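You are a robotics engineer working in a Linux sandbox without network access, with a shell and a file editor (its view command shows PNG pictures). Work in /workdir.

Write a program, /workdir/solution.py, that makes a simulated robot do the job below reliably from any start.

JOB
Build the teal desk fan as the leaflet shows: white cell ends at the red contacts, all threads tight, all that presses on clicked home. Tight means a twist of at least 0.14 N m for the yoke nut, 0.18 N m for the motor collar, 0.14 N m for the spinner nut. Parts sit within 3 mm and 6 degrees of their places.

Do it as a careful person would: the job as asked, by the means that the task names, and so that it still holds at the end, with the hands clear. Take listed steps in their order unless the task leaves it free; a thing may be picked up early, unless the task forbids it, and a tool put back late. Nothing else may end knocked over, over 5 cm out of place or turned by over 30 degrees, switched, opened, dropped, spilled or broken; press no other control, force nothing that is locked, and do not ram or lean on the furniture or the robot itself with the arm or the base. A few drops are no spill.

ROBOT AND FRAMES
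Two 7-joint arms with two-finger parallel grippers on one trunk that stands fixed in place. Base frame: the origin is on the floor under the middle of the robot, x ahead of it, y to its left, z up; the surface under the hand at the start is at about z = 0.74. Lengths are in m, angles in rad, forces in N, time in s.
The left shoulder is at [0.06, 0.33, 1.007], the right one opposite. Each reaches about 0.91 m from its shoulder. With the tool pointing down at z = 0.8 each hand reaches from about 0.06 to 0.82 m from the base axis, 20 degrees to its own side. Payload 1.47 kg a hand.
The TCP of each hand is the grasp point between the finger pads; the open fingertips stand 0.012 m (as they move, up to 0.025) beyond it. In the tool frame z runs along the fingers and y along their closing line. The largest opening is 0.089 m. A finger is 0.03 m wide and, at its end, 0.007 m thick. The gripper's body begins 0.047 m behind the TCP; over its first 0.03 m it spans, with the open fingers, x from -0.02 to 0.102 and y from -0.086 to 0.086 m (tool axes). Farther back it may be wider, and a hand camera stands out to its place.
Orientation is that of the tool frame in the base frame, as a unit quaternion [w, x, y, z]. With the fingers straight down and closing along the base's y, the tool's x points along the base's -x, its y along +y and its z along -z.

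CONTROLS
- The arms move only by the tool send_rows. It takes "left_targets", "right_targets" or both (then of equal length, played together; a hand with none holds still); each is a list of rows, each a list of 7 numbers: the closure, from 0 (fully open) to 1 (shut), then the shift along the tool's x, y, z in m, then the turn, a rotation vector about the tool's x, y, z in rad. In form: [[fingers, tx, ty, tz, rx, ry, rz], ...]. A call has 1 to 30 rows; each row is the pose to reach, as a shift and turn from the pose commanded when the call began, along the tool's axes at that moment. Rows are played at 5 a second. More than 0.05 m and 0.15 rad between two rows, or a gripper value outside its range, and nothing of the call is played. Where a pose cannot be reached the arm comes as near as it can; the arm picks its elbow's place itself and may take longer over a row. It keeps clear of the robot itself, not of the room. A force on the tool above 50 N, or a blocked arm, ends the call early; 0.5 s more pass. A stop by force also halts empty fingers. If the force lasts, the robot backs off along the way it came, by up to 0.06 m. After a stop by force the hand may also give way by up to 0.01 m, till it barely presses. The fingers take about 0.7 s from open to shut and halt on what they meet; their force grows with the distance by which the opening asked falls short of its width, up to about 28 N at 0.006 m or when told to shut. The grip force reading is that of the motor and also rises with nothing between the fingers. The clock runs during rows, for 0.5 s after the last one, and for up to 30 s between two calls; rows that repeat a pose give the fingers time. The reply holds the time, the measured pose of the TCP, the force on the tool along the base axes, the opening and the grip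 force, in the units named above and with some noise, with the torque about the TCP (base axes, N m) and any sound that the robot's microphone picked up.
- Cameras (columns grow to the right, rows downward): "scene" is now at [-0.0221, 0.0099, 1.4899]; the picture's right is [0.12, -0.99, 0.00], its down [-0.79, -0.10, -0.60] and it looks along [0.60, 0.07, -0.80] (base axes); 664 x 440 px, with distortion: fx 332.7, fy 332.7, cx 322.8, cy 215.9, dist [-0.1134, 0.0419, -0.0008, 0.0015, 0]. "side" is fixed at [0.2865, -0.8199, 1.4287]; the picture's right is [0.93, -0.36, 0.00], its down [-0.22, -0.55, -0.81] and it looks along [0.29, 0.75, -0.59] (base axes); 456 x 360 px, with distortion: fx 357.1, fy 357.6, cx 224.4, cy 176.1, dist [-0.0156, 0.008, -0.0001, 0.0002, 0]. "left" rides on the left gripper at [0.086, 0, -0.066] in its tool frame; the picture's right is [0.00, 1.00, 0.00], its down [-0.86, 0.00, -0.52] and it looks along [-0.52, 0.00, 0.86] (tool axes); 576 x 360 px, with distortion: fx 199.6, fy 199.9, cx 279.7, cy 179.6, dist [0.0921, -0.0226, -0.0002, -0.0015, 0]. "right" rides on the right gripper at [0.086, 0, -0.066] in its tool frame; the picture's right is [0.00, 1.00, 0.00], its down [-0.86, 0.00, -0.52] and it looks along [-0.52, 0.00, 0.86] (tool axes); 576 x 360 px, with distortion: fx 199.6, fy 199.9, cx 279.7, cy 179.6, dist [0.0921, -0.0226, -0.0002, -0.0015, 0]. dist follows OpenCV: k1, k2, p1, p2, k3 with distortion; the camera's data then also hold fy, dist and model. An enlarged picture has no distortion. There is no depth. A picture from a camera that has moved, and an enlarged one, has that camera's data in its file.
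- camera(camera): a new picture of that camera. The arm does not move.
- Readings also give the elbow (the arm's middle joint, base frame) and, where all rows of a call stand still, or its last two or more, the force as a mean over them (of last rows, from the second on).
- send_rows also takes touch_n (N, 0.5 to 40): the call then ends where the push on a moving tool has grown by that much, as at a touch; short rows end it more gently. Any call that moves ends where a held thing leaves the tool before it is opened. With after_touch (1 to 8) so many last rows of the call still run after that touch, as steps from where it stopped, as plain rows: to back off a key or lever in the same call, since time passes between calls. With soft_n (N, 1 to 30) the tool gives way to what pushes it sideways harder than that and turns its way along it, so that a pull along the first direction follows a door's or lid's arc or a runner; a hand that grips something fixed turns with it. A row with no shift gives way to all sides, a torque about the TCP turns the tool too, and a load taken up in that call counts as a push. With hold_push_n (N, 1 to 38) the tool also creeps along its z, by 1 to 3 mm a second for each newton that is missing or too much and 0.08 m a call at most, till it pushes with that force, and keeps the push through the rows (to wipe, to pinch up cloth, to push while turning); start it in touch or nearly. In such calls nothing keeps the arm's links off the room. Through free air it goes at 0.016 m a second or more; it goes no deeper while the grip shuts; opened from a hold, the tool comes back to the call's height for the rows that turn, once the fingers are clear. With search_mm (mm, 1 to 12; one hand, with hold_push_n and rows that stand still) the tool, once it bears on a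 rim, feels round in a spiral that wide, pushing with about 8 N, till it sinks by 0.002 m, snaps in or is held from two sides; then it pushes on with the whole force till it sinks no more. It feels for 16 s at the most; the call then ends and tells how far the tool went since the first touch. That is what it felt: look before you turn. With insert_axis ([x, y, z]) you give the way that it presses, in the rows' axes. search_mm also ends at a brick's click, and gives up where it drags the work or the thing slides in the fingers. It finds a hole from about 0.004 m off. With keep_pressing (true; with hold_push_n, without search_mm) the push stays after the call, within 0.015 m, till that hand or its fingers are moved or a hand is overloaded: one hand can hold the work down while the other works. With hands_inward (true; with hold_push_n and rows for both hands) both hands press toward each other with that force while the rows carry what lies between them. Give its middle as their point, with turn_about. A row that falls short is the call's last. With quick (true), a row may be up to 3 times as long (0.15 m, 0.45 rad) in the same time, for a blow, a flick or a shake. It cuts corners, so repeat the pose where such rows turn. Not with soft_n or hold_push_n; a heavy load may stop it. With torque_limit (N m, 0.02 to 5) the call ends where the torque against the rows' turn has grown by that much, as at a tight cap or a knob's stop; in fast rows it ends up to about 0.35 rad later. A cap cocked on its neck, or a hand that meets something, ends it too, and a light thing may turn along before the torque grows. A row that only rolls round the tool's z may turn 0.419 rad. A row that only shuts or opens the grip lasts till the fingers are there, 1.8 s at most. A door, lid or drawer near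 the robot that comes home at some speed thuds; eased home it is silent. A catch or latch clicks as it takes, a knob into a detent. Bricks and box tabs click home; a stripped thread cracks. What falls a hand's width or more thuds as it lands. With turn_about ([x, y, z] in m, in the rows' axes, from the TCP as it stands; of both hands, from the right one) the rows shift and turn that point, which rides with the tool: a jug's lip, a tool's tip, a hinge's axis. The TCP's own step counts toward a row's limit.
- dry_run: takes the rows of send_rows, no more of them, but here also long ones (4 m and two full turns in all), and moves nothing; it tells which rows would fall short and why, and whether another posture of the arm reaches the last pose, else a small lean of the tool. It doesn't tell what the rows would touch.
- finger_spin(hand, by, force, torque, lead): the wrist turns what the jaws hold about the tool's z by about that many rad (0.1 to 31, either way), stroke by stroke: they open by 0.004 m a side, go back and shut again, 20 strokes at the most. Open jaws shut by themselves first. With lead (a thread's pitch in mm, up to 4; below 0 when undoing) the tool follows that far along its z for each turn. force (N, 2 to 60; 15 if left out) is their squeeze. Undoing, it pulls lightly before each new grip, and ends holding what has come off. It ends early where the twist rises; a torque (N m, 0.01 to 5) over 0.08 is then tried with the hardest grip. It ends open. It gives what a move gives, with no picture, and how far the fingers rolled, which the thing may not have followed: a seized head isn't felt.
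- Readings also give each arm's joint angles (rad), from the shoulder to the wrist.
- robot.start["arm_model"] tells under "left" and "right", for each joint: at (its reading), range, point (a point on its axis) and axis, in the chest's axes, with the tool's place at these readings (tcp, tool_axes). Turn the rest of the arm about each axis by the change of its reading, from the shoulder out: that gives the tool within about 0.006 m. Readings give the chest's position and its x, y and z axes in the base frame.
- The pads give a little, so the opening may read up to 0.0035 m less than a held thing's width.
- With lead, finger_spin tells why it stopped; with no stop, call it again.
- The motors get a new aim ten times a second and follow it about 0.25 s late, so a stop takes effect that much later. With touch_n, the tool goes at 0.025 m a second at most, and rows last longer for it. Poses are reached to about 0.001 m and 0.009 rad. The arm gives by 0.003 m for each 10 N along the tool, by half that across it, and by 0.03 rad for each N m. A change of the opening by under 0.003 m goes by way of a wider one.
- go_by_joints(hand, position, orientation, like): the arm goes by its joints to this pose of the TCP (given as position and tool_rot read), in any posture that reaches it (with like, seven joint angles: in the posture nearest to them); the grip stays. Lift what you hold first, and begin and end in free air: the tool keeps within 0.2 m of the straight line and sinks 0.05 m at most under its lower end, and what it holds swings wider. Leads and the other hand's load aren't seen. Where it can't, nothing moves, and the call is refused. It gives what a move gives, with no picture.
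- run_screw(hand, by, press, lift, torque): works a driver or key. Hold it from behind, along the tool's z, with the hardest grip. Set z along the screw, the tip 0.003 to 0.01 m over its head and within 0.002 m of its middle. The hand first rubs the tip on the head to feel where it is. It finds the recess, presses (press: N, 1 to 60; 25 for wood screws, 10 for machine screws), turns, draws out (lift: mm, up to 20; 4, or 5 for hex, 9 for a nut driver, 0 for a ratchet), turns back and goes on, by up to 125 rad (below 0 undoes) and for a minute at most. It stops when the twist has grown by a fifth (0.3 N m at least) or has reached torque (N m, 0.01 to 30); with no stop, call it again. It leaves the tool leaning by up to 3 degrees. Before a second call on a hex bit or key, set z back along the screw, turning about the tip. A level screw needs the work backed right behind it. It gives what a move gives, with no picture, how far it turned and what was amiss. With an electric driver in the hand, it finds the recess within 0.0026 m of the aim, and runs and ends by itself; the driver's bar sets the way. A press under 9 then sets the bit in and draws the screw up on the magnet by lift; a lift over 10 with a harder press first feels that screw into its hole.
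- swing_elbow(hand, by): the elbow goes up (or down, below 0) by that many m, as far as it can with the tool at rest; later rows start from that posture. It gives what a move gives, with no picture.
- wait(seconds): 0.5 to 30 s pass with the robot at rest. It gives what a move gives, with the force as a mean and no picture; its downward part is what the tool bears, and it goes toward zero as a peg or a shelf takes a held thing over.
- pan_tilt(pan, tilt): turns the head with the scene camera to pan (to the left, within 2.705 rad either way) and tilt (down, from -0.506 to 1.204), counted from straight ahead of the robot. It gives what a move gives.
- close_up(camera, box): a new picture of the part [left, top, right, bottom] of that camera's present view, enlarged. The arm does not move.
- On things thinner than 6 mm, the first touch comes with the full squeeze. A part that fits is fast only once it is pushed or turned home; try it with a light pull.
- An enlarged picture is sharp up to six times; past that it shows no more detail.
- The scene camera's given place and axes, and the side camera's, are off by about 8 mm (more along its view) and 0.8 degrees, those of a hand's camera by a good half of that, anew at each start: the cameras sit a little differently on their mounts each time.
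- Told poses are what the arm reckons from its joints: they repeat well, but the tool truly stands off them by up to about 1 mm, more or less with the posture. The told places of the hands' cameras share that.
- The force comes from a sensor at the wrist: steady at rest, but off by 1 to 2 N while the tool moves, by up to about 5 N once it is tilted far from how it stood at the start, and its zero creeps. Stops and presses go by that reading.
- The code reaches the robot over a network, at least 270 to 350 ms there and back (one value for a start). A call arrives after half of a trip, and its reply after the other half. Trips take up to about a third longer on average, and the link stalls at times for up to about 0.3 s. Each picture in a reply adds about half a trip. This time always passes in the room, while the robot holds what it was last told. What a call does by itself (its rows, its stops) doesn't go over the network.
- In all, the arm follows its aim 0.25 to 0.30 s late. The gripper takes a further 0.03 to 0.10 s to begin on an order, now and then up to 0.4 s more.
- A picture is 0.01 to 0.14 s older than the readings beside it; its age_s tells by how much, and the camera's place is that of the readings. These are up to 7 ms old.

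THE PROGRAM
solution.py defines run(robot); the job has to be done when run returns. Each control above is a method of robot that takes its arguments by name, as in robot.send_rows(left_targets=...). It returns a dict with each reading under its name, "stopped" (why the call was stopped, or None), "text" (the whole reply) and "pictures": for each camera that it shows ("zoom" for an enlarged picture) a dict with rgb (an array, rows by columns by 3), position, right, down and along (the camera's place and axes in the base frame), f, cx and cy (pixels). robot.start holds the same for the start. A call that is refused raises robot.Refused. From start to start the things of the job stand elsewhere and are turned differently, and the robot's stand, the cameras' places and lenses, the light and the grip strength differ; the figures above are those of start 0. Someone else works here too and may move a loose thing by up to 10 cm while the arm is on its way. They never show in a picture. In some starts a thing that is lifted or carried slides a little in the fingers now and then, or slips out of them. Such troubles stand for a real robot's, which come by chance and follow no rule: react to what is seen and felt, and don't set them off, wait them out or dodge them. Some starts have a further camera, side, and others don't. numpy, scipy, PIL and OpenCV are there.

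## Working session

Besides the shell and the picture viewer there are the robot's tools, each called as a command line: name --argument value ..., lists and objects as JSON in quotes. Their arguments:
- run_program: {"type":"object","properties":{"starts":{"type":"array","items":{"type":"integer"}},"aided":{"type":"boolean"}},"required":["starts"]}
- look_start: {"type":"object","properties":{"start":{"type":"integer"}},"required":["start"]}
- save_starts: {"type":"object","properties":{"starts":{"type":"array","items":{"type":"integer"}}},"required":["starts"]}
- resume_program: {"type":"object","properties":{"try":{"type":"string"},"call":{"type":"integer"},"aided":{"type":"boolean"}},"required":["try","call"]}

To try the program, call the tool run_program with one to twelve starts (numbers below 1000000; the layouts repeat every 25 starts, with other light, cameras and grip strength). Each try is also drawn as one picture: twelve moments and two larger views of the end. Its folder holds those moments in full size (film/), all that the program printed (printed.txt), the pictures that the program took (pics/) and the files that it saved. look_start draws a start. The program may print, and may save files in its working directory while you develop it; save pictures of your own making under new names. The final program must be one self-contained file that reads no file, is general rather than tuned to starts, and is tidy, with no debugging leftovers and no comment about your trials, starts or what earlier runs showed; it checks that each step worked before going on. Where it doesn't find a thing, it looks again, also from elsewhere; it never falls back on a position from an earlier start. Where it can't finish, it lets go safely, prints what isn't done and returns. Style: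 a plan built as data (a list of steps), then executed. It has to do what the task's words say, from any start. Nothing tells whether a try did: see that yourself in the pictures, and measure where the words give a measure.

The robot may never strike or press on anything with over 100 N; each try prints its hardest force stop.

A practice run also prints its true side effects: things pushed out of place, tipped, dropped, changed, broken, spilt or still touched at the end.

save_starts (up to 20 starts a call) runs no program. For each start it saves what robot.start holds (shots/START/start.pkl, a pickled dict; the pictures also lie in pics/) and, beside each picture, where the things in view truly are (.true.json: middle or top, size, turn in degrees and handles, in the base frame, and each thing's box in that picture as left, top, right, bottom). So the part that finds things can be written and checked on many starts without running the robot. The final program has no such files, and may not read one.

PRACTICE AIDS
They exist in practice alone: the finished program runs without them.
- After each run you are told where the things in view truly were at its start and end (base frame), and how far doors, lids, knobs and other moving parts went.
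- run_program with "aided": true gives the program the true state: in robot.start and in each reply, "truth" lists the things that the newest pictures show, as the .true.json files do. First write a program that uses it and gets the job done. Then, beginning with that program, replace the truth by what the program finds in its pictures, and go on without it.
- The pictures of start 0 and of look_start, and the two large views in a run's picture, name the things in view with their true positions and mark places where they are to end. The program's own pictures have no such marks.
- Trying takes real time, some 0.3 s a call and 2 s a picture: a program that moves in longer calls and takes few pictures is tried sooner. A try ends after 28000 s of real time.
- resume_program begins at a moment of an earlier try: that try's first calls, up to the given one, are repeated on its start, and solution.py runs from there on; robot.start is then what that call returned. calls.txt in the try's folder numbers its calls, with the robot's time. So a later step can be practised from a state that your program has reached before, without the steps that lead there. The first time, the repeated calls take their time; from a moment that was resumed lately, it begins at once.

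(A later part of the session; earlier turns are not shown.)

```bash
cd /workdir; cat src/eyes.py src/world.py
```

```text
# --------------------------------------------------------------------------
# Looking: the survey of the bench, close looks, and the hand cameras' mounts
# --------------------------------------------------------------------------

LIKELY = 0.55
AGREED = 0.5
MOUNT_SPREAD = (5 * MM, 5 * MM, 8 * MM, 0.012, 0.012, 0.012)


def plausibility(sight):
    """Where it fits about as well either way, a part is taken to stand upright."""
    return sight.score - 0.05 * toppled(sight.pose)


class Eyes:
    def __init__(self, robot, world):
        self.robot, self.world = robot, world
        self.scene = Camera(robot, "scene")
        self.survey_view, self.landmarks = None, []

    def find_bench(self):
        """Finds the leaflet and, by it, the bench."""
        self.robot.pan_tilt(pan=0.0, tilt=0.9)
        picture = self.scene.photo()
        start = search(LEAFLET, picture, grid((0.85, 0, TABLE_Z), 0.25, 0.01), yaws=(-0.05, 0, 0.05), keep=1)[0]
        self.world.leaflet.pose = fit(LEAFLET, [picture], start, on_level(LEAFLET), 0.02).pose
        picture.screen(LEAFLET, self.world.leaflet.pose)
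        places = grid(apply(self.world.leaflet.pose, (-0.22, 0, 0)), 0.1, 0.01)
        start = search(BENCH, picture, places, yaws=(-0.02, 0, 0.02), keep=1)[0]
        self.world.bench = fit(BENCH, [picture], start, on_level(BENCH), 0.02).pose

    def check_leaflet(self):
        """Measures the leaflet's place anew, with what has been learnt about the scene camera."""
        leaflet = self.world.leaflet
        picture = self.scene.photo(bounds(LEAFLET, leaflet.pose, 0.03))
        sight = fit(LEAFLET, [picture], leaflet.pose, on_level(LEAFLET), 0.015)
        trace("leaflet", "", sight.agreement, sight.values * 1000, sight, picture, LEAFLET)
        leaflet.pose, leaflet.doubt = sight.pose, 3 * MM

    def overview(self):
        """The whole bench as the scene camera shows it."""
        corners = [[(x + i, y + k, z) for i in (0, 0.42) for k in (0, 0.42) for z in (0, 0.03)]
                   for x in (-0.42, -0.02) for y in (-0.6, -0.21, 0.18)]
        tiles = [self.scene.enlarge(apply(self.world.bench, tile)) for tile in corners]
        return Picture(mosaic(tiles), self.scene.correction, self.scene.cast)

    def survey(self):
        """Looks over the whole bench for all parts."""
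        picture = self.survey_view = self.overview()
        self.sort_out(picture, list(self.world.parts.values()), self.world.places, 0.012)
        for part in self.world.standing([self.world.leaflet]):
            part.pixel = picture.project(part.middle)

    def candidates(self, part, picture, places):
        """What could be a lost part that lies any way on the mat, best first."""
        view = picture.view()
        for other in self.world.standing():
            view.screen(other.shape, other.pose)
        sights = [sight for rest in rests(part.shape) for sight in sightings(part.shape, view, places, rest, 3)]
        return sorted(sights, key=lambda sight: -plausibility(sight))

    def on_mat(self, part, pictures, centre, radius):
        """Looks in two pictures for a lost part on the mat; tells whether both show it in the same place."""
        for sight in self.candidates(part, pictures[0], grid(centre, radius, 1.5 * coarseness(part.shape)))[:3]:
            trace("on mat", part.name, sight.score, apply(sight.pose, part.shape.middle), tilt_of(sight.pose), sight, pictures[0], part.shape)
            if sight.score > LIKELY + 0.05:
                part.pose, part.doubt = sight.pose, 2 * MM
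                other = self.spot(part, pictures[1], 6 * MM)
                if other.score > LIKELY + 0.05 and norm(apply(other.pose, part.shape.middle) - part.middle) < 2.5 * MM:
                    return True
                part.pose = None
        return False

    def on_things(self, part, pictures, centre, radius):
        """Looks in two pictures for a lost part that rests on other things; tells whether they show it."""
        shape, views = part.shape, [picture.view(cluttered=True) for picture in pictures]
        for other, view in itertools.product(self.world.standing(), views):
            view.screen(other.shape, other.pose)
        tolerance = max(shape.radius / 8, 2 * MM)
        places = self.world.nooks(shape, centre, radius, 1.5 * tolerance)
        twins = [other.middle for other in self.world.standing() if other.shape is shape]
        for twin in twins:
            places = places[np.linalg.norm(places - twin, axis=1) > 0.012]
        for sight in search_freely(shape, views, places, tolerance):
            middle = apply(sight.pose, shape.middle)
            trace("on things", part.name, sight.score, sight.agreement, sight.share, middle, tilt_of(sight.pose), sight, views[0], shape)
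            if sight.score < LIKELY + 0.1:
                break
            if all(norm(middle - twin) > 0.01 for twin in twins):
                part.pose, part.doubt, part.aslant = sight.pose, MM, True
                return True
        return False

    def sort_out(self, picture, wanted, places, doubt):
        """Gives the wanted parts the likeliest of what the picture shows, the large ones first."""
        picture.screen(LEAFLET, self.world.leaflet.pose)
        large = [part for part in wanted if part.shape.radius > 0.05 or part.shape in (CELL, RACK)]
        for group in [[part] for part in large] + [[part for part in wanted if part not in large]]:
            seen = {shape: sightings(shape, picture, places(1.5 * coarseness(shape)), keep=2 + 4 * (len(group) > 1))
                    for shape in {part.shape for part in group}}
            while group:
                rated = [(score(part.shape, picture, sight), part, sight) for part in group for sight in seen[part.shape]]
                value, part, sight = max(rated, key=lambda item: item[0], default=(0, None, None))
                if value < (0.4 if part and part.shape is CELL else LIKELY):
                    break
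                part.pose, part.doubt = sight.pose, doubt
                picture.screen(part.shape, part.pose)
                group = [other for other in group if other is not part]
                trace("seen", part.name, value, sight, picture, part.shape)
        for part in wanted:
            if part.shape is CELL and part.pose is not None and self.world.on_rack(part.pose):
                ray = picture.camera[:3, 3] - part.middle
                part.pose, part.aslant = shifted(part.pose, ray * RACK_FLOOR / ray[2]), True

    def settle(self, part, T, doubt=0.0):
        """Notes a well measured pose, and corrects by it what only the scene camera has seen."""
        moved = part.pose is None or norm(T[:2, 3] - part.pose[:2, 3]) > 2 * part.doubt + 5 * MM
        part.pose, part.doubt = T, doubt
        pixel, part.pixel = part.pixel, None
        if pixel is None or moved:
            return
        self.landmarks.append((pixel, part.middle))
        pixels, points = (np.array(x) for x in zip(*self.landmarks))
        view = self.survey_view

        def misses(x):
            seen = view.pixels(apply(inv(view.told @ nudge(x)), points))
            return np.r_[(seen - pixels).ravel() / 1.5, x / (0.008, 0.008, 0.012, 0.014, 0.014, 0.014)]

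        self.scene.correction = nudge(least_squares(misses, np.zeros(6), loss="soft_l1", x_scale=0.01).x)
        view.camera = view.told @ self.scene.correction
        for other in self.world.standing():
            if other.pixel is not None:
                ray = view.camera[:3, :3] @ np.r_[(other.pixel - view.centre) / view.f, 1]
                middle = view.camera[:3, 3] + ray * (other.middle[2] - view.camera[2, 3]) / ray[2]
                other.pose = shifted(other.pose, middle - other.middle)
                other.doubt = min(other.doubt, 2 * MM + 0.02 * np.linalg.norm(points - middle, axis=1).min())

    def among_others(self, part, picture):
        """The picture, with the well known things near a part noted in it."""
        view = picture.view(cluttered=part.aslant)
        for other in self.world.standing([part]):
            if other.doubt < 5 * MM and other.shape is not RACK and norm(other.middle - part.middle) < 0.25:
                view.screen(other.shape, other.pose)
        return view

    def spot(self, part, picture, radius, any_way=False):
        """Finds a loose part within radius of where it is thought to lie."""
        view, shape = self.among_others(part, picture), part.shape
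        centre = np.r_[part.middle[:2], TABLE_Z]
        places = grid(centre, radius, 1.5 * coarseness(shape))
        ways = rests(shape) if any_way else [shifted(part.pose, -centre)]
        poses = [T for rest in ways for T in search(shape, view, places, rest, keep=2 + 2 * (radius > 0.04))]
        sight = max((polish(shape, view, T) for T in poses), key=plausibility)
        trace("spot", part.name, sight.score, sight, view, shape)
        return sight

    def locate(self, part, picture, start=None):
        """Fits a fitted part's place on its level, where the other parts of the fan may hide it."""
        view, shape, start = picture.view(), part.shape, part.pose if start is None else start
        for other in self.world.fan():
            if other is not part:
                view.screen(other.shape, other.pose)
        sight = fit_widely(shape, view, start, on_level(shape, 2 * MM, 0.025))
        if sight.agreement < AGREED:
            wider = fit_widely(shape, view, start, on_level(shape, 4 * MM, 0.07))
            sight = max(sight, fit_widely(shape, view, wider.pose, on_level(shape, MM, 0.01)), key=lambda one: one.agreement)
        if sight.doubt[5] > 0.008:
            sight.pose[:3, :3] = start[:3, :3]
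        trace("locate", part.name, sight.agreement, sight.share, twist(inv(part.pose) @ sight.pose) * 1000, sight.doubt[5] * 1000, sight, view, shape)
        return sight

    def find_fan(self):
        """Finds the fan with the scene camera."""
        shell = self.world.parts["shell"]
        part = shell if shell.fitted else self.world.parts["base"]
        picture, centre = self.overview(), np.r_[part.middle[:2], TABLE_Z]
        for other in self.world.loose():
            picture.screen(other.shape, other.pose)
        places = grid(centre, 0.12, 1.5 * coarseness(part.shape))
        poses = search(part.shape, picture, places, shifted(part.pose, -centre), np.linspace(-0.6, 0.6, 9), 4)
        sight = max((polish(part.shape, picture, T) for T in poses), key=lambda result: result.score)
        trace("fan", part.name, sight.score, twist(inv(part.pose) @ sight.pose) * 1000, sight, picture, part.shape)
        if sight.score > 0.4:
            self.world.move_fan(part, sight.pose)

    def triangulate(self, part, pictures):
        """Fits the height and slant of a part, too, from pictures taken at different places."""
        views, shape = [self.among_others(part, picture) for picture in pictures], part.shape
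        frame = part.pose @ pose(shape.middle)
        ray = views[0].camera[:3, 3] - part.middle
        starts = [shifted(frame @ pose(rotvec=(0, pitch, 0)) @ pose(-shape.middle), ray / ray[2] * rise)
                  for pitch in (-0.2, 0, 0.2) for rise in (-6 * MM, 0, 6 * MM)]
        sight = max((fit_freely(shape, views, T, 3 * MM) for T in starts), key=lambda result: result.agreement)
        trace("triangulate", part.name, sight.agreement, sight.pose[:3, 3] * 1000, tilt_of(sight.pose), sight, views[0], shape)
        return sight

    def glance(self, picture, parts, radius=0.0):
        """Improves the places of those of the parts that a picture shows well."""
        for part in parts:
            in_view = picture.shows(picture.project(bounds(part.shape, part.pose))).all()
            if in_view and picture.grain(part.middle) < 1.3 * MM:
                sight = self.spot(part, picture, max(radius, 1.5 * part.doubt + 4 * MM))
                if sight.score > 0.7 and sight.share > 0.8:
                    self.settle(part, sight.pose, 1.5 * MM)

    def calibrate(self, arm, part, pictures):
        """Works out how a hand's camera sits from pictures of one part taken from several sides."""
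        sights = [self.spot(part, picture, 0.04) for picture in pictures]
        views = [(picture, sight) for picture, sight in zip(pictures, sights) if sight.score > 0.45]
        if len(views) < 3:
            raise Trouble(f"the {arm.side} hand's camera does not show the {part.name}")
        start = views[0][1].pose
        marks = bounds(part.shape, np.eye(4))
        spread = np.array([*on_level(part.shape), *MOUNT_SPREAD])

        def placing(x):
            return [inv(picture.told @ nudge(x[6:])) @ start @ nudge(x[:6]) for picture, _ in views]

        def misses(x):
            return np.concatenate([x] + [(picture.pixels(apply(place, marks)) - picture.project(apply(sight.pose, marks))).ravel() / 8
                                         for (picture, sight), place in zip(views, placing(x * spread))])

        rough = least_squares(misses, np.zeros(12), loss="soft_l1").x * spread
        pictures = [picture for picture, _ in views]
        sight_line = np.mean([apply(place, part.shape.middle) for place in placing(rough)], 0)
        guesses = [rough + np.r_[np.zeros(6), sight_line / norm(sight_line) * depth * MM, 0, 0, 0] for depth in range(-12, 13, 3)]
        for _ in range(2):
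            results = [(adjust(part.shape, pictures, lambda x: placing(guess + x), spread, 2.5 * MM), guess) for guess in guesses]
            result, guess = max(results, key=lambda item: item[0].agreement)
            agreement, values = result.agreement, guess + result.values
            guesses = [values]
        trace("calibrate", arm.side, agreement, values[6:] * 1000)
        if agreement < 0.4:
            raise Trouble(f"the pictures of the {part.name} do not agree with each other")
        arm.camera.correction, arm.calibrated = nudge(values[6:]), True
        self.settle(part, start @ nudge(values[:6]))


# --------------------------------------------------------------------------
# What is where, and how much room the hands have
# --------------------------------------------------------------------------

STOCK = dict(base=BASE, shell=SHELL, drum=DRUM, grille=GRILLE, yoke=YOKE, impeller=IMPELLER,
             cell1=CELL, cell2=CELL, rack=RACK, board=BOARD, collar=COLLAR, motor=MOTOR, spinner=SPINNER,
             nut=NUT, knob1=KNOB, knob2=KNOB, cap=CAP, weight1=WEIGHT, weight2=WEIGHT, clip1=CLIP, clip2=CLIP)
FAR = 0.04


@dataclass(eq=False)
class Part:
    name: str
    shape: Shape
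    pose: np.ndarray = None
    doubt: float = 0.0
    fitted: bool = False
    pixel: np.ndarray = None
    last_seen: np.ndarray = None
    aslant: bool = False
    unsure: bool = False
    sought: bool = False

    def lose(self, near=None):
        self.last_seen = self.middle if near is None else near
        self.pose = self.pixel = None
        self.fitted = self.aslant = self.sought = False

    @property
    def middle(self):
        return apply(self.pose, self.shape.middle)


def bounds(shape, T, margin=0.0):
    """The corners of a box round a shape."""
    low, high = shape.corners.min(0) - margin, shape.corners.max(0) + margin
    return apply(T, list(itertools.product(*zip(low, high))))


class World:
    def __init__(self):
        self.parts = {name: Part(name, shape) for name, shape in STOCK.items()}
        self.leaflet = Part("leaflet", LEAFLET, doubt=0.015)
        self.bench, self.taken = None, []

    def standing(self, but=()):
        """Everything whose place is known."""
        return [part for part in (self.leaflet, *self.parts.values()) if part.pose is not None and part not in but]

    def loose(self):
        return [part for part in self.standing() if not part.fitted and part.shape not in (LEAFLET, RACK)]

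    def seen_from_afar(self):
        return [part for part in self.standing() if part.pixel is not None]

    def fan(self):
        return [part for part in self.standing() if part.fitted]

    def move_fan(self, part, T):
        """Notes that the fan stands so that this part of it is at T."""
        change = T @ inv(part.pose)
        for other in self.fan():
            other.pose = change @ other.pose

    def on_rack(self, T):
        """Whether a cell at T overlaps the rack."""
        rack = self.parts["rack"].pose
        axis = apply(T, [(x * MM, 0, 0) for x in (-22, 0, 22)])
        return rack is not None and np.all(np.abs(apply(inv(rack), axis)[:, :2]) < RACK.corners.max(0)[:2], 1).any()

    def places(self, step):
        """A grid over the part of the bench on which things may lie."""
        xy = np.mgrid[-0.39:0.37:step, -0.58:0.58:step].reshape(2, -1).T
        return apply(self.bench, np.c_[xy, np.zeros(len(xy))])

    def nooks(self, shape, centre, radius, step):
        """Places round a centre for the middle of a part that rests on or against other things."""
        things = self.standing([self.leaflet])
        cloud = np.vstack([apply(thing.pose, thing.shape.cloud) for thing in things])
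        heights = np.arange(TABLE_Z + 5 * MM, cloud[:, 2].max() + shape.radius, step)
        places = np.vstack([grid((*centre[:2], height), radius, step) for height in heights])
        return places[np.isfinite(cKDTree(cloud).query(places, distance_upper_bound=shape.radius)[0])]

    def gaps(self, T, boxes, but=(), mirrored=False):
        """How far boxes (in the frame T) are from each thing that is near."""
        back, near = inv(T), {}
        parts = self.standing(but)
        fold = (lambda points: np.c_[points[:, 0], np.abs(points[:, 1]), points[:, 2]]) if mirrored else np.asarray
        rough = box_distance(boxes, fold(apply(back, [part.middle for part in parts])))
        for part, distance in zip(parts, rough):
            if distance < part.shape.radius + FAR:
                near[part] = box_distance(boxes, fold(apply(back @ part.pose, part.shape.cloud))).min() - part.doubt
        return near

    def room(self, arm, T, gap, but=(), load=None, joints=None):
        """The room round a hand at T, with its arm and what it carries, by thing; None stands for the furniture."""
        near = self.gaps(T, hand_boxes(round(gap, 3)), but, mirrored=True)
        joints = arm.solve(T) if joints is None else joints
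        if joints is None:
            return {None: -1.0}
        _, elbow, wrist = arm.links(joints)
        limb, outline = np.linspace(elbow, wrist, 6), hand_corners(T, gap)
        walls = [(BENCH.corners.max(0)[:2] - apply(inv(self.bench), points)[:, :2]).min() - thick
                 for points, thick in ((outline, 0.0), (limb, 0.065))]
        near[None] = min(*walls, limb[:, 2].min() - TABLE_Z - 0.07, outline[:, 2].min() - TABLE_Z + 2 * MM)
        for part in self.standing(but):
            if np.linalg.norm(limb - part.middle, axis=1).min() < part.shape.radius + 0.1:
                cloud = apply(part.pose, part.shape.cloud[::3])
                near[part] = min(near.get(part, FAR), np.linalg.norm(cloud - limb[:, None], axis=2).min() - 0.065)
        if load is not None:
            shape, hold = load
            box = np.array([[shape.corners.min(0), shape.corners.max(0)]])
            for part, distance in self.gaps(T @ hold, box, but).items():
                near[part] = min(near.get(part, FAR), distance)
            near[None] = min(near[None], bounds(shape, T @ hold)[:, 2].min() - TABLE_Z)
        return near

    def least_room(self, *arguments, **options):
        return min(FAR, *self.room(*arguments, **options).values())

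    def free_floor(self, places, but=()):
        """For each place on the bench, how far the nearest thing or edge is."""
        free = (BENCH.corners.max(0)[:2] - np.abs(apply(inv(self.bench), places)[:, :2])).min(1)
        for part in self.standing(but):
            tree = cKDTree(apply(part.pose, part.shape.cloud)[:, :2])
            free = np.minimum(free, tree.query(places[:, :2])[0] - part.doubt)
        for place in self.taken:
            free = np.minimum(free, np.linalg.norm(places - place, axis=1) - 0.05)
        return free
```

```bash
cd /workdir; cat src/detect.py src/geom.py
```

```text
# --------------------------------------------------------------------------
# Searching pictures for shapes by their colours and edges
# --------------------------------------------------------------------------

COLOURS = ("mat", "teal", "lime", "light", "grey", "dark", "purple", "orange", "red")
SLANTS = 8
UNKNOWN = 0.3


def chroma(rgb):
    logs = np.log(rgb + 8.0)
    return logs[..., 1] - logs[..., 0], logs[..., 2] - logs[..., 1]


def colour_cast(rgb):
    """How much too blue a camera shows the green mat."""
    green, blue = chroma(cv2.GaussianBlur(np.asarray(rgb, np.float32), (0, 0), 1.5))
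    mat = (green > 0.4) & (blue < 0.05)
    return float(np.median((blue + 0.1 * green)[mat])) + 0.085 if mat.sum() > 500 else 0.0


def colour_maps(rgb, cast):
    green, blue = chroma(rgb)
    blue = blue - cast
    value = rgb[..., 1]
    usual = float(np.median(value[green > 0.2])) if np.mean(green > 0.2) > 0.02 else 90.0
    nearby = cv2.resize(cv2.medianBlur(value[::6, ::6].astype(np.uint8), 11), value.shape[::-1])
    neutral = ramp(np.abs(green), 0.3, 0.14) * ramp(np.abs(blue), 0.35, 0.2)
    bluish = blue + 0.1 * green
    maps = dict(
        mat=np.maximum(ramp(green, 0.0, 0.15) * ramp(bluish, 0.04, -0.02), UNKNOWN),
        teal=ramp(green, 0.08, 0.25) * ramp(bluish, -0.06, -0.01),
        lime=ramp(green, 0.0, 0.1) * ramp(blue + 0.25 * green, 0.03, -0.06),
        light=neutral * ramp(value / usual, 0.7, 1.25),
        grey=neutral,
        dark=neutral * ramp(value / np.maximum(usual, nearby), 2.0, 1.1),
        purple=ramp(blue - green, 0.15, 0.45) * ramp(blue, 0.05, 0.2),
        orange=ramp(blue, -0.2, -0.4) * ramp(green, 0.15, 0.0),
        red=ramp(green, -0.05, -0.3) * ramp(np.abs(blue), 0.35, 0.2))
    return [maps[name] for name in COLOURS]


def edge_maps(rgb):
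    root = cv2.GaussianBlur(np.sqrt(np.maximum(rgb, 0)), (0, 0), 0.7)
    across, down = (cv2.Sobel(root, cv2.CV_32F, *axis, scale=1 / 8) for axis in ((1, 0), (0, 1)))
    xx, xy, yy = (np.sum(a * b, 2) for a, b in ((across, across), (across, down), (down, down)))
    angles = np.arange(SLANTS) * math.pi / SLANTS
    slopes = [np.sqrt(np.maximum(s * s * xx - 2 * s * c * xy + c * c * yy, 0))
              for s, c in zip(np.sin(angles).tolist(), np.cos(angles).tolist())]
    maps = []
    for k in range(SLANTS):
        strength = np.maximum(slopes[k] - slopes[k - SLANTS // 2], 0) ** 2
        maps.append(cv2.blur(cv2.dilate(strength / (strength + 0.04), np.ones((2, 2))), (2, 2), anchor=(0, 0)))
    return maps


def shrinkage(tolerance, grain):
    return 2 ** (max(0, round(2 * math.log2(tolerance / grain))) / 2)


def clues(picture, shrink):
    """Maps of how much each pixel looks like each colour and each slant of edge, at a coarser size."""
    if shrink not in picture.clues:
        small = cv2.resize(picture.rgb, None, fx=1 / shrink, fy=1 / shrink, interpolation=cv2.INTER_AREA)
        maps = colour_maps(cv2.GaussianBlur(small, (0, 0), 0.6), picture.cast) + edge_maps(small)
        picture.clues[shrink] = np.pad(np.array(maps, np.float32), ((0, 0), (1, 1), (1, 1)), constant_values=UNKNOWN), 0
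    maps, known = picture.clues[shrink]
    if picture.cluttered:
        maps[COLOURS.index("mat")] = 1
    elif known != len(picture.screens):
        taken = np.pad(cv2.resize(picture.taken, (maps.shape[2] - 2, maps.shape[1] - 2), interpolation=cv2.INTER_AREA), 1)
        maps[:, taken > 0] = UNKNOWN
        picture.clues[shrink] = maps, len(picture.screens)
    return maps


@functools.lru_cache(maxsize=4000)
def probes(shape, eye, up, tolerance):
    """Points on and round a shape as seen from an eye, what each should look like, and its weight."""
    eye, rng = shape.middle + np.array(eye), np.random.default_rng(0)
    spacing = max(1.5 * tolerance, shape.radius / 14)
    points, ways, out, trust = seen_edges(shape.solids, eye, spacing)
    rows = [np.c_[points, ways, np.full(len(trust), -1), np.outer(trust / trust.sum(), [1, 0, 0])]]
    patches = {}
    for solid in (solid for solid in shape.solids if solid.colour):
        skin, normals, flank = solid.skin(spacing)
        area = np.sum(normals * (eye - skin), 1) * ~(solid.mirror & (normals @ up < 0.75)) * np.where(flank, 0.6, 1.0)
        patches.setdefault(solid.colour, []).append(np.c_[skin + 0.1 * MM * normals, area][area > 0])
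    sight = (points - eye) / np.linalg.norm(points - eye, axis=1, keepdims=True)
    aside = np.cross(ways, sight)
    aside *= (np.sign(np.sum(aside * out, 1)) / (np.linalg.norm(aside, axis=1) + 1e-9))[:, None]
    patches["mat"] = [np.c_[points + (2 * tolerance + MM) * aside + 2 * shape.radius * sight, trust]]
    for colour, patch in patches.items():
        patch = np.vstack(patch)
        patch = patch[rng.permutation(len(patch))[:160]]
        patch = patch[~hidden_by(shape.solids, patch[:, :3], eye)][:60]
        if colour == "mat":
            patch[:, :3] += 2 * shape.radius * (eye - patch[:, :3]) / np.linalg.norm(eye - patch[:, :3], axis=1, keepdims=True)
        weight = patch[:, 3] / max(patch[:, 3].sum(), 1e-9) * len(patch) ** 0.5
        rows.append(np.c_[patch[:, :3], np.tile([0, 0, 0, COLOURS.index(colour)], (len(patch), 1)),
                          np.outer(weight, [0, 0, 1] if colour == "mat" else [0, 1, 0])])
    rows = np.vstack(rows)
    return rows[:, :3], rows[:, 3:6], rows[:, 6].astype(int), rows[:, 7:] / np.maximum(rows[:, 7:].sum(0), 1e-9)


def likeness(shape, picture, T, shifts, tolerance):
    """For the shape at T and each shift: how well its edges, its colours and the mat round it show."""
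    middle, back = apply(T, shape.middle), inv(picture.camera)
    eye = apply(inv(T), picture.camera[:3, 3]) - shape.middle
    distance = 1.3 ** round(math.log(norm(eye), 1.3))
    eye = np.round(eye / norm(eye) * 8) / 8 * distance
    points, ways, layers, weights = probes(shape, tuple(eye), tuple(T[2, :3].round() + 0), tolerance)
    shrink = shrinkage(tolerance, picture.grain(middle))
    maps = clues(picture, shrink)
    points = apply(back @ T, points)
    way = picture.pixels(points + 1e-4 * ways @ (back @ T)[:3, :3].T) - picture.pixels(points)
    slant = np.rint(np.arctan2(way[:, 1], way[:, 0]) / math.pi * SLANTS).astype(int) % SLANTS
    layers = np.where(layers < 0, len(COLOURS) + slant, layers)
    shifts = (shifts @ back[:3, :3].T).astype(np.float32)
    x, y, z = (points[:, k].astype(np.float32) + shifts[:, k, None] for k in range(3))
    scale = np.float32(picture.f / shrink) / z
    centre = ((picture.centre + 0.5) / shrink + 1).tolist()
    columns = np.clip(x * scale + centre[0], 0, maps.shape[2] - 1).astype(np.int32)
    rows = np.clip(y * scale + centre[1], 0, maps.shape[1] - 1).astype(np.int32)
    return maps.ravel()[(layers * maps.shape[1] + rows) * maps.shape[2] + columns] @ weights


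def merit(marks):
    edges, colours, mat = np.moveaxis(marks, -1, 0)
    return (edges + 0.02) ** 0.5 * (colours + 0.02) ** 0.5 * (0.5 + 0.5 * mat)


def coarseness(shape):
    return float(np.clip(shape.radius / 20, 1.25 * MM, 8 * MM))


def search(shape, picture, places, rest=np.eye(4), yaws=None, keep=3, tolerance=None):
    """The likeliest poses of a shape at the given places, best first. rest is how it lies at yaw 0."""
    tolerance = tolerance or coarseness(shape)
    if yaws is None:
        period = shape.period if abs(rest[2, 2]) > 0.99 else 2 * math.pi
        yaws = np.linspace(0, period, max(1, round(period * shape.radius / tolerance / 2.5)), endpoint=False)
    found = []
    tiles = np.round((places[:, :2] - places[:, :2].mean(0)) / 0.16)
    for tile in np.unique(tiles, axis=0):
        batch = places[np.all(tiles == tile, 1)]
        centre = batch.mean(0)
        for yaw in yaws:
            T = flat(*centre, yaw) @ rest
            merits = merit(likeness(shape, picture, T, batch - centre, tolerance))
            for _ in range(keep):
                k = np.argmax(merits)
                found.append((merits[k], shifted(T, batch[k] - centre)))
                merits[np.linalg.norm(batch - batch[k], axis=1) < 4 * tolerance] = 0
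    best = []
    for _, T in sorted(found, key=lambda item: -item[0]):
        near = [other for other in best if norm(apply(T, shape.middle) - apply(other, shape.middle)) < 6 * tolerance]
        apart = [abs(wrap(norm(rotvec(inv(other) @ T)), shape.period or 1e-6)) * shape.radius for other in near]
        if min(apart, default=1.0) > 6 * tolerance and (len(near) < 2 or len(places) == 1):
            best.append(T)
        if len(best) == keep:
            break
    return best


def polish(shape, picture, T):
    """Fits a pose that a search has given, and scores it."""
    tolerance, spread = coarseness(shape), on_level(shape, T=T)
    if picture.grain(T[:3, 3]) < tolerance / 2:
        tolerance = max(tolerance / 2.5, 0.7 * MM)
        turns = np.linspace(-3, 3, 7) * 1.5 * tolerance / shape.radius if spread[5] else [0.0]
        middle = apply(T, shape.middle)
        T = search(shape, picture, grid(middle, 4 * tolerance, tolerance), shifted(T, -middle), turns, 1, tolerance)[0]
    result = fit(shape, [picture], T, spread, 2.5 * tolerance)
    if shape is DRUM and tilt_of(T) < 0.1:
        poses = search(shape.key, picture, result.pose[None, :3, 3], keep=5, tolerance=tolerance)
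        turned = [fit(shape.key, [picture], T, on_level(shape, 0.5 * MM), 2 * tolerance) for T in poses]
        T = max(turned, key=lambda other: other.agreement).pose
        result = fit(shape, [picture], T, spread, tolerance)
    result.score = score(shape, picture, result)
    return result


def score(shape, picture, result):
    tolerance = max(coarseness(shape) / 2.5, 0.7 * MM, picture.grain(result.pose[:3, 3]))
    marks = likeness(shape, picture, result.pose, np.zeros((1, 3)), tolerance)[0]
    return float(merit(np.r_[(marks[0] + result.agreement * result.share ** 0.5) / 2, marks[1:]]))


def promising(shape, picture, places, rest=np.eye(4)):
    """Those places at which the picture shows some edges and enough of the shape's main colour."""
    grain = picture.grain(places.mean(0))
    shrink = shrinkage(coarseness(shape), grain)
    maps = clues(picture, shrink)
    width = 1 + 2 * int(0.8 * shape.radius / grain / shrink)
    pixels = picture.project(places + apply(rest, shape.middle))
    worth = picture.shows(pixels)
    colour = maps[COLOURS.index("dark" if shape is BOARD else shape.solids[0].colour)]
    for layer, least in ((colour, 0.04), (maps[len(COLOURS):].max(0) ** 3, 0.04)):
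        amount = cv2.blur(np.where(layer > UNKNOWN + 0.01, layer, 0), (width, width))
        columns, rows = np.clip((pixels + 0.5) / shrink + 1, 0, np.array(amount.shape[::-1]) - 1).astype(int).T
        worth &= amount[rows, columns] > least
    return places[worth]


def sightings(shape, picture, places, rest=np.eye(4), keep=4):
    """Scored fits of a shape at the most likely of the given places, best first."""
    places = promising(shape, picture, places, rest)
    poses = search(shape, picture, places, rest, keep=keep) if len(places) else []
    return sorted((polish(shape, picture, T) for T in poses), key=lambda result: -result.score)


def attitudes(shape):
    """The ways in which a fallen part may be turned about its middle, 0.3 rad apart."""
    def angles(span, scale=1.0):
        return np.linspace(0, span, max(1, round(span * scale / 0.3)), endpoint=False)

    for tilt in np.arange(0, math.pi if shape in TOPPLED else 0.7, 0.3):
        for way, spin in itertools.product(angles(2 * math.pi, math.sin(tilt)), angles(shape.period)):
            T = flat(yaw=way) @ pose(rotvec=(0, tilt, 0)) @ flat(yaw=spin - way) @ pose(-shape.middle)
            if shape is not CELL or abs(T[2, 1]) < 0.08:
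                yield T


def fit_freely(shape, pictures, T, reach):
    """Fits a part's height and slant, too, to pictures taken at different places, and scores the result."""
    spread = (0.01, 0.01, 0.01, 0.0 if shape is CELL else 0.2, 0.2, 0.2 if shape.period else 0.0)
    result = fit(shape, pictures, T, spread, reach, T @ pose(shape.middle))
    result.score = float(np.mean([score(shape, picture, result) for picture in pictures]))
    return result


def search_freely(shape, pictures, places, tolerance, keep=16):
    """Scored fits of a shape that is turned any way, with its middle near one of the places, best first."""
    for picture in pictures:
        places = promising(shape, picture, places, pose(-shape.middle)) if len(places) else places
    found, tiles = [], np.round(places[:, :2] / 0.08)
    for tile, attitude in itertools.product(np.unique(tiles, axis=0), attitudes(shape)):
        batch = places[np.all(tiles == tile, 1)]
        T = shifted(attitude, batch.mean(0))
        merits = np.prod([merit(likeness(shape, picture, T, batch - batch.mean(0), tolerance)) for picture in pictures], 0)
        found.append((merits.max(), batch[np.argmax(merits)], attitude))
    best = []
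    for _, place, attitude in sorted(found, key=lambda item: -item[0]):
        if len(best) < keep and sum(norm(place - other) < shape.radius / 2 for other, _ in best) < keep / 2:
            best.append((place, attitude))
    rough = [fit_freely(shape, pictures, shifted(attitude, place), 2 * tolerance) for place, attitude in best]
    return sorted((fit_freely(shape, pictures, result.pose, 2 * MM) for result in rough), key=lambda result: -result.score)
"""Builds the teal desk fan of the leaflet with a two-armed robot."""
import copy
import functools
import itertools
import math
import re
from dataclasses import dataclass, field

import cv2
import numpy as np
from numpy.linalg import inv
from scipy.ndimage import maximum_filter1d
from scipy.optimize import least_squares
from scipy.spatial import cKDTree
from scipy.spatial.transform import Rotation
from scipy.stats import qmc

MM = 0.001
TABLE_Z = 0.74
UP = np.array([0.0, 0.0, 1.0])


# --------------------------------------------------------------------------
# Poses (4 x 4 matrices)
# --------------------------------------------------------------------------

def pose(position=(0, 0, 0), rotvec=(0, 0, 0)):
    T = np.eye(4)
    T[:3, :3] = cv2.Rodrigues(np.array(rotvec, float))[0]
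    T[:3, 3] = position
    return T


def flat(x=0.0, y=0.0, z=0.0, yaw=0.0):
    c, s = math.cos(yaw), math.sin(yaw)
    return np.array([[c, -s, 0, x], [s, c, 0, y], [0, 0, 1, z], [0, 0, 0, 1.0]])


def flat_mm(x=0.0, y=0.0, z=0.0, degrees=0.0):
    return flat(x * MM, y * MM, z * MM, math.radians(degrees))


def apply(T, points):
    return np.asarray(points) @ T[:3, :3].T + T[:3, 3]


def rotvec(T):
    return Rotation.from_matrix(T[:3, :3]).as_rotvec()


def twist(T):
    return np.r_[T[:3, 3], rotvec(T)]


def nudge(six):
    return pose(six[:3], six[3:])


def yaw_of(T):
    return math.atan2(T[1, 0], T[0, 0])


def tilt_of(T):
    return math.acos(min(1.0, max(-1.0, T[2, 2])))


def toppled(T):
    return tilt_of(T) > 0.6


def wrap(angle, period=2 * math.pi):
    return (angle + period / 2) % period - period / 2


def norm(v):
    return float(np.linalg.norm(v))


def shifted(T, shift):
    out = T.copy()
    out[:3, 3] += shift
    return out


def raised(T, height):
    return shifted(T, UP * height)


def turned_about(axis, angle, T):
    """The pose T, turned about the upright line through the origin of the pose axis."""
    return flat(*axis[:2, 3], 0, angle) @ flat(*-axis[:2, 3]) @ T


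def ramp(x, zero, one):
    return np.clip((x - zero) / (one - zero), 0, 1)


def grid(centre, radius, step):
    """Places on a level square grid within a circle."""
    count = int(radius / step)
    xy = np.mgrid[-count:count + 1, -count:count + 1].reshape(2, -1).T * step
    xy = xy[np.linalg.norm(xy, axis=1) <= radius + 1e-9]
    return np.c_[xy, np.zeros(len(xy))] + centre
```

```bash
cd /workdir; cat src/parts.py src/grips.py dev/hooks.py
```

```text
# --------------------------------------------------------------------------
# The things on the bench (mm; the origin is the middle of the underside)
# --------------------------------------------------------------------------

BOTH = (-1, 1)
CELL_ROWS = (-4, 30)
ALONG_X = pose((0, 0, 9.2 * MM), (0, math.pi / 2, 0))
FAINT = dict(top=0.3, side=0.0, foot=0.0)
BLANK = dict(top=0.0, side=0.0, foot=0.0)

BASE = Shape(
    360,
    Solid(oblong(137.5, 127.5), 0, 4.5, "teal", top=0.3, side=0.7, foot=0.6),
    Solid(oblong(132.5, 122.5, corner=5), 4.5, 12.6, "teal", [oblong(128.4, 118.4, corner=3)], top=0.5, side=0, foot=0),
    *(Solid(oblong(52, 8, 0, y), 4, 7.6, "dark") for y in CELL_ROWS),
    *(Solid(oblong(4.2, 16, 34.95 * k, y), 4, 20.75, "red" if k > 0 else "dark") for y in CELL_ROWS for k in BOTH),
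    *(Solid(oblong(5.8, 2.8, 22 * i, y + 11.1 * k), 4, 17.2, "dark") for y in CELL_ROWS for i in BOTH for k in BOTH),
    *(Solid(oblong(17.5, 69.7, 52 * k, 14), 4, 10.5, "teal", [oblong(15.5, 67.5, 52 * k, 14)], **FAINT) for k in BOTH),
    *(Solid(oblong(3.6, 28, 40.5 * k, -42), 4, 11.8, "teal", **FAINT) for k in BOTH))

WEIGHT = Shape(180, Solid(oblong(12.1, 64), 0, 19.9, "light", mirror=True, side=0.4, foot=0.3, fillet=0.8))

CELL = Shape(
    360,
    Solid(disc(18.5), -32.3, 24.5, "purple", top=0.5, foot=1.0, frame=ALONG_X),
    Solid(disc(18.5), 24.5, 31.6, "light", foot=0.5, fillet=0.2, frame=ALONG_X),
    Solid(disc(8), 31.6, 33, frame=ALONG_X, **BLANK))

BOARD = Shape(
    180,
    Solid(oblong(75.8, 24), 0, 2.4, "lime", side=0, foot=0.1),
    Solid(oblong(13.7, 21.2), 2.4, 11.5, "dark", foot=0.5),
    *(Solid(oblong(11.9, 12, 22 * k), 2.4, 9.6, "light", mirror=True, side=0.2, foot=0.1) for k in BOTH),
    *(Solid(disc(5.9, 22 * k), 9.6, 36, "light", mirror=True, side=0.4) for k in BOTH))

SHELL = Shape(
    360,
    Solid(oblong(136.6, 126.2, corner=5.7), 0, 27.25, "teal", side=0.5, fillet=2.0),
    *(Solid(disc(8.75, 22 * k, -42), 27.25, 27.3, "dark", top=3.0, side=0, foot=0) for k in BOTH),
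    Solid(oblong(18, 18, 0, 14), 27.3, 31.5, "teal", top=0.7, side=0.5, foot=0.5),
    Solid(disc(8, 0, 14), 32.7, 48.3, "grey", top=0.3, side=1.5),
    Solid(disc(6, 0, 14), 48.3, 49.7, top=0.7, side=0, foot=0))

KNOB = Shape(0, Solid(disc(20.4), 0, 13.7, "light", side=0.4, fillet=0.8))

YOKE = Shape(
    180,
    Solid(oblong(144, 26), 0, 5.6, "light", [oblong(18.8, 18.8)], side=0.3),
    *(Solid(oblong(8, 26, 76 * k), 0, 94.3, "light", top=0.2) for k in BOTH),
    *(Solid(oblong(8, 7.67, 76 * k, 9.165 * i), 94.3, 109, "light", top=0.3, foot=0) for k in BOTH for i in BOTH),
    *(Solid(oblong(8, 5.7, 76 * k, 10.15 * i), 109, 111, "light", side=0, foot=0) for k in BOTH for i in BOTH))

NUT = Shape(0, Solid(disc(30.2), 4, 16.2, "dark", [disc(8.65)], side=0.4),
            Solid(disc(22), 0, 4, "dark", [disc(8.65)], **FAINT))

DRUM = Shape(
    180,
    Solid(disc(130.4), 0, 51.8, "teal", [disc(125.1)], side=0.5),
    Solid(disc(38), 0, 19.9, "teal", [disc(32.1)], side=0.3, foot=0),
    *(Solid(oblong(3, 16, 12.8 * k), 3, 19.9, "teal", top=0.7, side=0, foot=0) for k in BOTH),
    *(Solid(oblong(6.5, 18.2, 68.25 * k), 25, 39, "teal", top=1.5, side=0.5) for k in BOTH),
    *(Solid(oblong(8.6, 9.9, 75.8 * k), 29.2, 38.7, "teal", top=3.0, side=1.5, foot=1.0) for k in BOTH))

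CLIP = Shape(180, Solid(oblong(14.6, 30.8), 0, 6, "dark", top=0.6, side=0.6, foot=1.0),
             Solid(oblong(11.3, 30.3), 6, 13.3, "dark", side=0.6, foot=0))

MOTOR = Shape(
    180,
    Solid(disc(28.1, flats=22), 0, 21.7, "light", mirror=True, side=0.3, foot=0.2, fillet=0.2),
    Solid(disc(11.9), 21.7, 27, "orange", side=0.7, foot=0.7),
    Solid(disc(5.9), 27, 53.7, "grey", top=0.4, side=0.6, mirror=True))

COLLAR = Shape(0, Solid(disc(46.3), 12, 15, "light", [disc(14.8)], side=0, foot=0),
               Solid(disc(46.3), 0, 12, "light", top=0, side=0.3))

BLADE = np.array([(10.6, -7.8, 0.2), (23.4, -14.1, 0.2), (37.7, -18.5, 0.2), (54.1, -17.6, 0.2),
                  (54.3, 17.6, 11.3), (41.2, 7.8, 11.3), (27.7, 3.5, 11.0), (13.0, 1.7, 11.1)])
IMPELLER = Shape(
    72,
    Solid(disc(26), 0, 19, "grey", [disc(6.6)], side=0.3, foot=0),
    *(Sheet(apply(flat_mm(degrees=72 * k), BLADE), "grey", 0.4) for k in range(5)))

SPINNER = Shape(0, Solid(disc(22.4), 0, 10, "orange", top=0.4, side=0.4),
                Solid(disc(19.9), 10, 12.7, "orange", top=0.7, side=0, foot=0))

GRILLE = Shape(
    0,
    Solid(disc(136.7), 0, 21.9, "light", [disc(125.2)], side=0.5),
    Solid(disc(86.5), 19, 21.9, "light", [disc(82.1)], **FAINT),
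    Solid(disc(42.2), 19, 31.5, "light", [disc(30.6)], side=0.2, foot=0))

CAP = Shape(0, Solid(disc(38.3), 6, 13.2, "light", mirror=True, side=0.3, foot=0.2, fillet=0.8),
            Solid(disc(29), 0, 6, **BLANK))

RACK_FLOOR = 6.2 * MM
RACK = Shape(
    180,
    Solid(oblong(71.5, 63.3), 0, 6.2, "dark", side=0.5, foot=0.5),
    *(Solid(oblong(6, 3, 26 * k, y), 6.2, 15, "dark", **FAINT) for k in BOTH for y in (-28, -6, 6, 28)))

LEAFLET = Shape(360, Solid(oblong(305, 510, 152.5), -3, 0, "light", side=0, foot=0,
                           frame=pose(rotvec=(0, -math.radians(55), 0))))

BENCH = Shape(180, Solid(oblong(845, 1222), -1, 0, "mat", side=0, foot=0))


def grounded(shape, T):
    """How a shape that is turned like T rests over the origin of a level surface."""
    return shifted(T, -np.r_[apply(T, shape.middle)[:2], apply(T, shape.corners)[:, 2].min()])


TOPPLED = {
    WEIGHT: [(0, 90)],
    BOARD: [(108, 0)],
    KNOB: [(90, 0), (180, 0)],
    YOKE: [(90, 0)],
    NUT: [(90, 0), (180, 0)],
    CLIP: [(0, 90), (180, 0)],
    MOTOR: [(0, 90), (90, 0), (0, 104), (108, 0)],
    COLLAR: [(90, 0), (180, 0)],
    SPINNER: [(90, 0), (180, 0)],
    CAP: [(90, 0), (180, 0)],
}


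def rests(shape):
    """The ways in which a shape may come to rest, the upright one first."""
    return [np.eye(4)] + [grounded(shape, pose(rotvec=np.radians([*tip, 0]))) for tip in TOPPLED.get(shape, ())]


# --------------------------------------------------------------------------
# Ways to take hold of the parts
# --------------------------------------------------------------------------

@dataclass(frozen=True)
class Grip:
    """The fingers close on width round the place at, their tips as low as tip (mm, in the part's frame).

    turns are the sides (degrees) on which the hand's camera may be.
    """
    width: float
    tip: float
    turns: tuple = (0,)
    at: tuple = (0, 0)
    cost: float = 0.0

    def tool(self, turn, lean=0.0):
        """The tool's pose in the part's frame."""
        heel = 11.5 * np.clip(lean / 0.6, -1, 1)
        height = self.tip + (15.5 - abs(heel)) * abs(math.sin(lean))
        tips = tool_down(self.at[0] * MM, self.at[1] * MM, height * MM, math.radians(turn), lean)
        return tips @ pose((heel * MM, 0, -fingertip(self.width * MM)))


EVERY_SIDE = tuple(range(0, 360, 15))

FITTING_GRIPS = {
    BASE: [Grip(73.3, 12.5, (90, 270), (0, -4))],
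    WEIGHT: [Grip(64, 10.5, (0,)), Grip(12, 12, (90,), cost=0.5)],
    CELL: [Grip(18.4, 3.5, (0, 180))],
    BOARD: [Grip(49.7, 15, (90,)), Grip(21.2, 7, (0,), cost=1.0)],
    SHELL: [Grip(8, 33.5, EVERY_SIDE, (0, 14))],
    KNOB: [Grip(20, 3)],
    YOKE: [Grip(8, 68, (90, 270), (76, 0))],
    NUT: [Grip(30, 5)],
    DRUM: [Grip(38, 7, (90,)), Grip(38, 7, (60, 75, 105, 120), cost=0.5), Grip(38, 7, (0, 30, 150), cost=1.0)],
    CLIP: [Grip(31, 4, (0, 180), (6, 0))],
    MOTOR: [Grip(22, 17.5, (90,))],
    COLLAR: [Grip(46.3, 4)],
    IMPELLER: [Grip(26, 12.7, (0, 18, 36, 54))],
    SPINNER: [Grip(22.4, 2.5)],
    GRILLE: [Grip(42.2, 25)],
    CAP: [Grip(38, 6.5)],
}

FETCHING_GRIPS = {
    **FITTING_GRIPS,
    WEIGHT: [Grip(12, 3, (90,)), Grip(64, 3, (0,), cost=0.3)],
    CELL: [Grip(18.4, tip, (0, 180), (x, 0), abs(x) / 20 + tip / 5) for x in (0, -12, 12, -24, 24) for tip in (3.5, 6.5)],
    BOARD: [Grip(49.7, 12, (90,)), Grip(21.2, 3, (0,))],
    YOKE: [Grip(8, 55, (90, 270), (76, 0)), Grip(26, 55, (0, 180), (76, 0), cost=0.3)],
    DRUM: [Grip(38, 6, EVERY_SIDE[:12])],
    CLIP: [Grip(14, 2.5, (90,)), Grip(31, 2.5, (0,))],
    MOTOR: [Grip(22, 4, (90,)), Grip(28, 4, (0, 15, 30, 150, 165))],
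    CAP: [Grip(38, 2.5)],
}

HANDLES = {YOKE: slice(1, 3), BOARD: slice(2), COLLAR: slice(1, 2)}


def likenesses(shape, T):
    """The poses in which a shape looks as it does at T."""
    step = shape.period or math.radians(15)
    return [T @ flat(yaw=k * step) for k in range(round(2 * math.pi / step))]


@dataclass
class Grasp:
    """hold is the part's pose in the tool's frame. The fingers may meet it up to slack sooner than at width."""
    arm: Arm
    part: Part
    tool: np.ndarray
    hold: np.ndarray
    width: float
    cost: float
    slack: float = 0.0
    gap: float = OPEN
    near: bool = False

    @property
    def depth(self):
        """How far the hand must draw back for its fingertips to be clear of the part."""
        return fingertip(self.width) - apply(self.hold, self.part.shape.corners)[:, 2].min()

    @property
    def lookout(self):
        return backed(self.tool, max(self.depth + 0.035, 0.9 * self.part.shape.radius + 0.01))


def named_grasps(arm, part, grips, leans=(0.0,), skews=(0,)):
    """The grasps that grips stand for. With a skew (degrees) the closing fingers turn the part into line."""
    for grip, lean, skew in itertools.product(grips, leans, skews):
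        slack = 0.7 * MM * abs(skew) if part.shape.period else 0.0
        for turn in grip.turns:
            tool, hold = grip.tool(turn + skew, lean), inv(grip.tool(turn, lean))
            for T in likenesses(part.shape, part.pose):
                yield Grasp(arm, part, T @ tool, hold, grip.width * MM, grip.cost + 2 * lean + abs(skew) / 10, slack)


def toppled_grasps(arm, part, leans):
    """Grasps whose closing line is the axis about which the part has fallen over."""
    top, shape = part.pose[:3, 2], part.shape
    if shape.period:
        lines = [line * k for line in part.pose[:3, :2].T for k in BOTH if abs(line[2]) < 0.5]
    elif top[2] > -0.9:
        lines = [np.cross(top, UP) / norm(top[:2]) * k for k in BOTH]
    else:
        lines = [T[:3, 0] for T in likenesses(shape, part.pose)]
    for solid, line, lean in itertools.product(shape.solids[HANDLES.get(shape, slice(1))], lines, leans):
        frame = flat(yaw=math.atan2(-line[0], line[1])) @ pose(rotvec=(math.asin(line[2]), 0, 0))
        corners, floor = apply(inv(frame) @ part.pose, solid.corners), apply(inv(frame) @ part.pose, shape.corners)[:, 2].min()
        x, y, z = (corners.min(0) + corners.max(0)) / 2
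        for depth, cost in ((12, 0.0), (3, 1.0)):
            grip = Grip(np.ptp(corners[:, 1]) / MM, max(2.5, (z - floor) / MM - depth))
            tool = frame @ flat(x, y, floor) @ grip.tool(0, lean)
            yield Grasp(arm, part, tool, inv(tool) @ part.pose, grip.width * MM, abs(lean) + cost)


# ---- development only ----
import os, pickle, time, json, traceback
np.set_printoptions(precision=2, suppress=True, linewidth=200)
DEV = dict(calls=0, clock=0.0, n=0, t0=time.time())
CONFIG = __CONFIG__
LOG = open('log.txt', 'w')


def trace(*a):
    pic = next((x for x in a if isinstance(x, Picture)), None)
    sight = next((x for x in a if isinstance(x, Fit)), None)
    shape = next((x for x in a if isinstance(x, Shape)), None)
    tag = ''
    if pic is not None and sight is not None and a[0] != 'seen':
        DEV['n'] += 1
        tag = f"#{DEV['n']}"
        os.makedirs('fits', exist_ok=True)
        im = cv2.resize(pic.rgb[..., ::-1].astype(np.uint8), None, fx=1.5, fy=1.5, interpolation=cv2.INTER_CUBIC)
        view = sight.views[0]
        to_camera = inv(pic.camera) @ sight.pose
        if len(view.points):
            good = (np.abs(view.misses(to_camera)) < 1.5 * max(1, 0.25 * MM / view.grain)) & (view.weight > 0)
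            for p, ok in zip(pic.pixels(apply(to_camera, view.points)), good):
                q = ((p + 0.5) * 1.5 - 0.5) * 16
                cv2.circle(im, (int(q[0]), int(q[1])), 12, (0, 255, 255) if ok else (255, 0, 255), -1, cv2.LINE_AA, 4)
        cv2.putText(im, f'{tag} {a[0]} {a[1]}', (4, 16), 0, 0.55, (0, 255, 255), 1)
        cv2.imwrite(f"fits/{DEV['n']:03d}_{a[0]}_{a[1]}.jpg", im, [1, 92])
        names = {v: k for k, v in globals().items() if isinstance(v, Shape)}
        pickle.dump(dict(rgb=pic.rgb.astype(np.uint8), told=pic.told, camera=pic.camera, f=pic.f, centre=pic.centre, cast=pic.cast,
                         pose=sight.pose, shape=names.get(shape), call=DEV['calls'],
                         screens=[(next((n for s, n in names.items() if s.solids is solids), None), inv(b)) for solids, b in pic.screens],
                         arms=[(x.pose, x.gap) for x in DEV['builder'].arms]),
                    open(f"fits/{DEV['n']:03d}.pkl", 'wb'))
    words = [f'{x:.2f}' if isinstance(x, float) else str(x) for x in a if not isinstance(x, (Picture, Fit, Shape))]
    LOG.write(f"[{DEV['calls']} {DEV['clock']:.0f}s] {' '.join(words)} {tag}\n")
    LOG.flush()


class Counted:
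    def __init__(self, robot):
        self.robot, self.Refused = robot, robot.Refused
        self.start = robot.start

    def __getattr__(self, name):
        def call(**kw):
            DEV['calls'] += 1
            reply = getattr(self.robot, name)(**kw)
            DEV['clock'] = reply.get('clock', DEV['clock'])
            DEV['reply'] = reply
            with open('replies.txt', 'a') as f:
                f.write(f"[{DEV['calls']}] {name} {({k: v for k, v in kw.items() if 'targets' not in k})} {[(len(v), np.round(v[-1], 4).tolist()) for k, v in kw.items() if 'targets' in k]}\n{reply['text']}\n")
            if reply.get('truth'):
                DEV['truth'] = reply['truth']
            return reply
        return call


class Saver(pickle.Pickler):
    def persistent_id(self, x):
        if isinstance(x, Counted):
            return 'robot'
        if isinstance(x, Shape):
            return next(k for k, v in globals().items() if v is x)
        if isinstance(x, Step):
            return str(PLAN.index(x))
        if isinstance(x, type) and globals().get(x.__name__) is x:
            return x.__name__
        return None


class Loader(pickle.Unpickler):
    def persistent_load(self, k):
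        return DEV['robot'] if k == 'robot' else PLAN[int(k)] if k.isdigit() else globals()[k]


def checkpoint(builder, number):
    view = builder.eyes.survey_view
    if view is not None:
        view.rgb = view.smooth = view.taken = None
        view.clues, view.screens = {}, []
    Saver(open(f'ck_{number}.pkl', 'wb')).dump((builder.__dict__, number, DEV['calls']))
    trace('CHECKPOINT', number, 'call', DEV['calls'], 'real', round(time.time() - DEV['t0']))


_init, _carry_out, _clear = Builder.__init__, Builder.carry_out, Builder.clear_hands


def dev_init(builder, robot):
    _init(builder, robot)
    DEV['builder'], DEV['first'] = builder, 0
    if CONFIG.get('resume'):
        state, DEV['first'], DEV['calls'] = Loader(open(CONFIG['resume'], 'rb')).load()
        builder.__dict__.update(state)
        DEV['first'] = CONFIG.get('first', DEV['first'])


def dev_carry_out(builder, step):
    number = PLAN.index(step)
    if number < DEV['first']:
        return True
    checkpoint(builder, number)
    if number >= CONFIG.get('until', 99):
        return False
    trace('=== STEP', number, step.title)
    return _carry_out(builder, step)


Builder.__init__, Builder.carry_out = dev_init, dev_carry_out
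_run = run


def run(robot):
    DEV['robot'] = Counted(robot)
    if CONFIG.get('resume'):
        DEV['robot'].start = pickle.load(open('/workdir/shots/0/start.pkl', 'rb'))
    try:
        _run(DEV['robot'])
    except Exception:
        print(traceback.format_exc()[-1200:])
    checkpoint(DEV['builder'], 99)
    print('calls', DEV['calls'], 'real', round(time.time() - DEV['t0']), 'cpu', round(time.process_time()))
```

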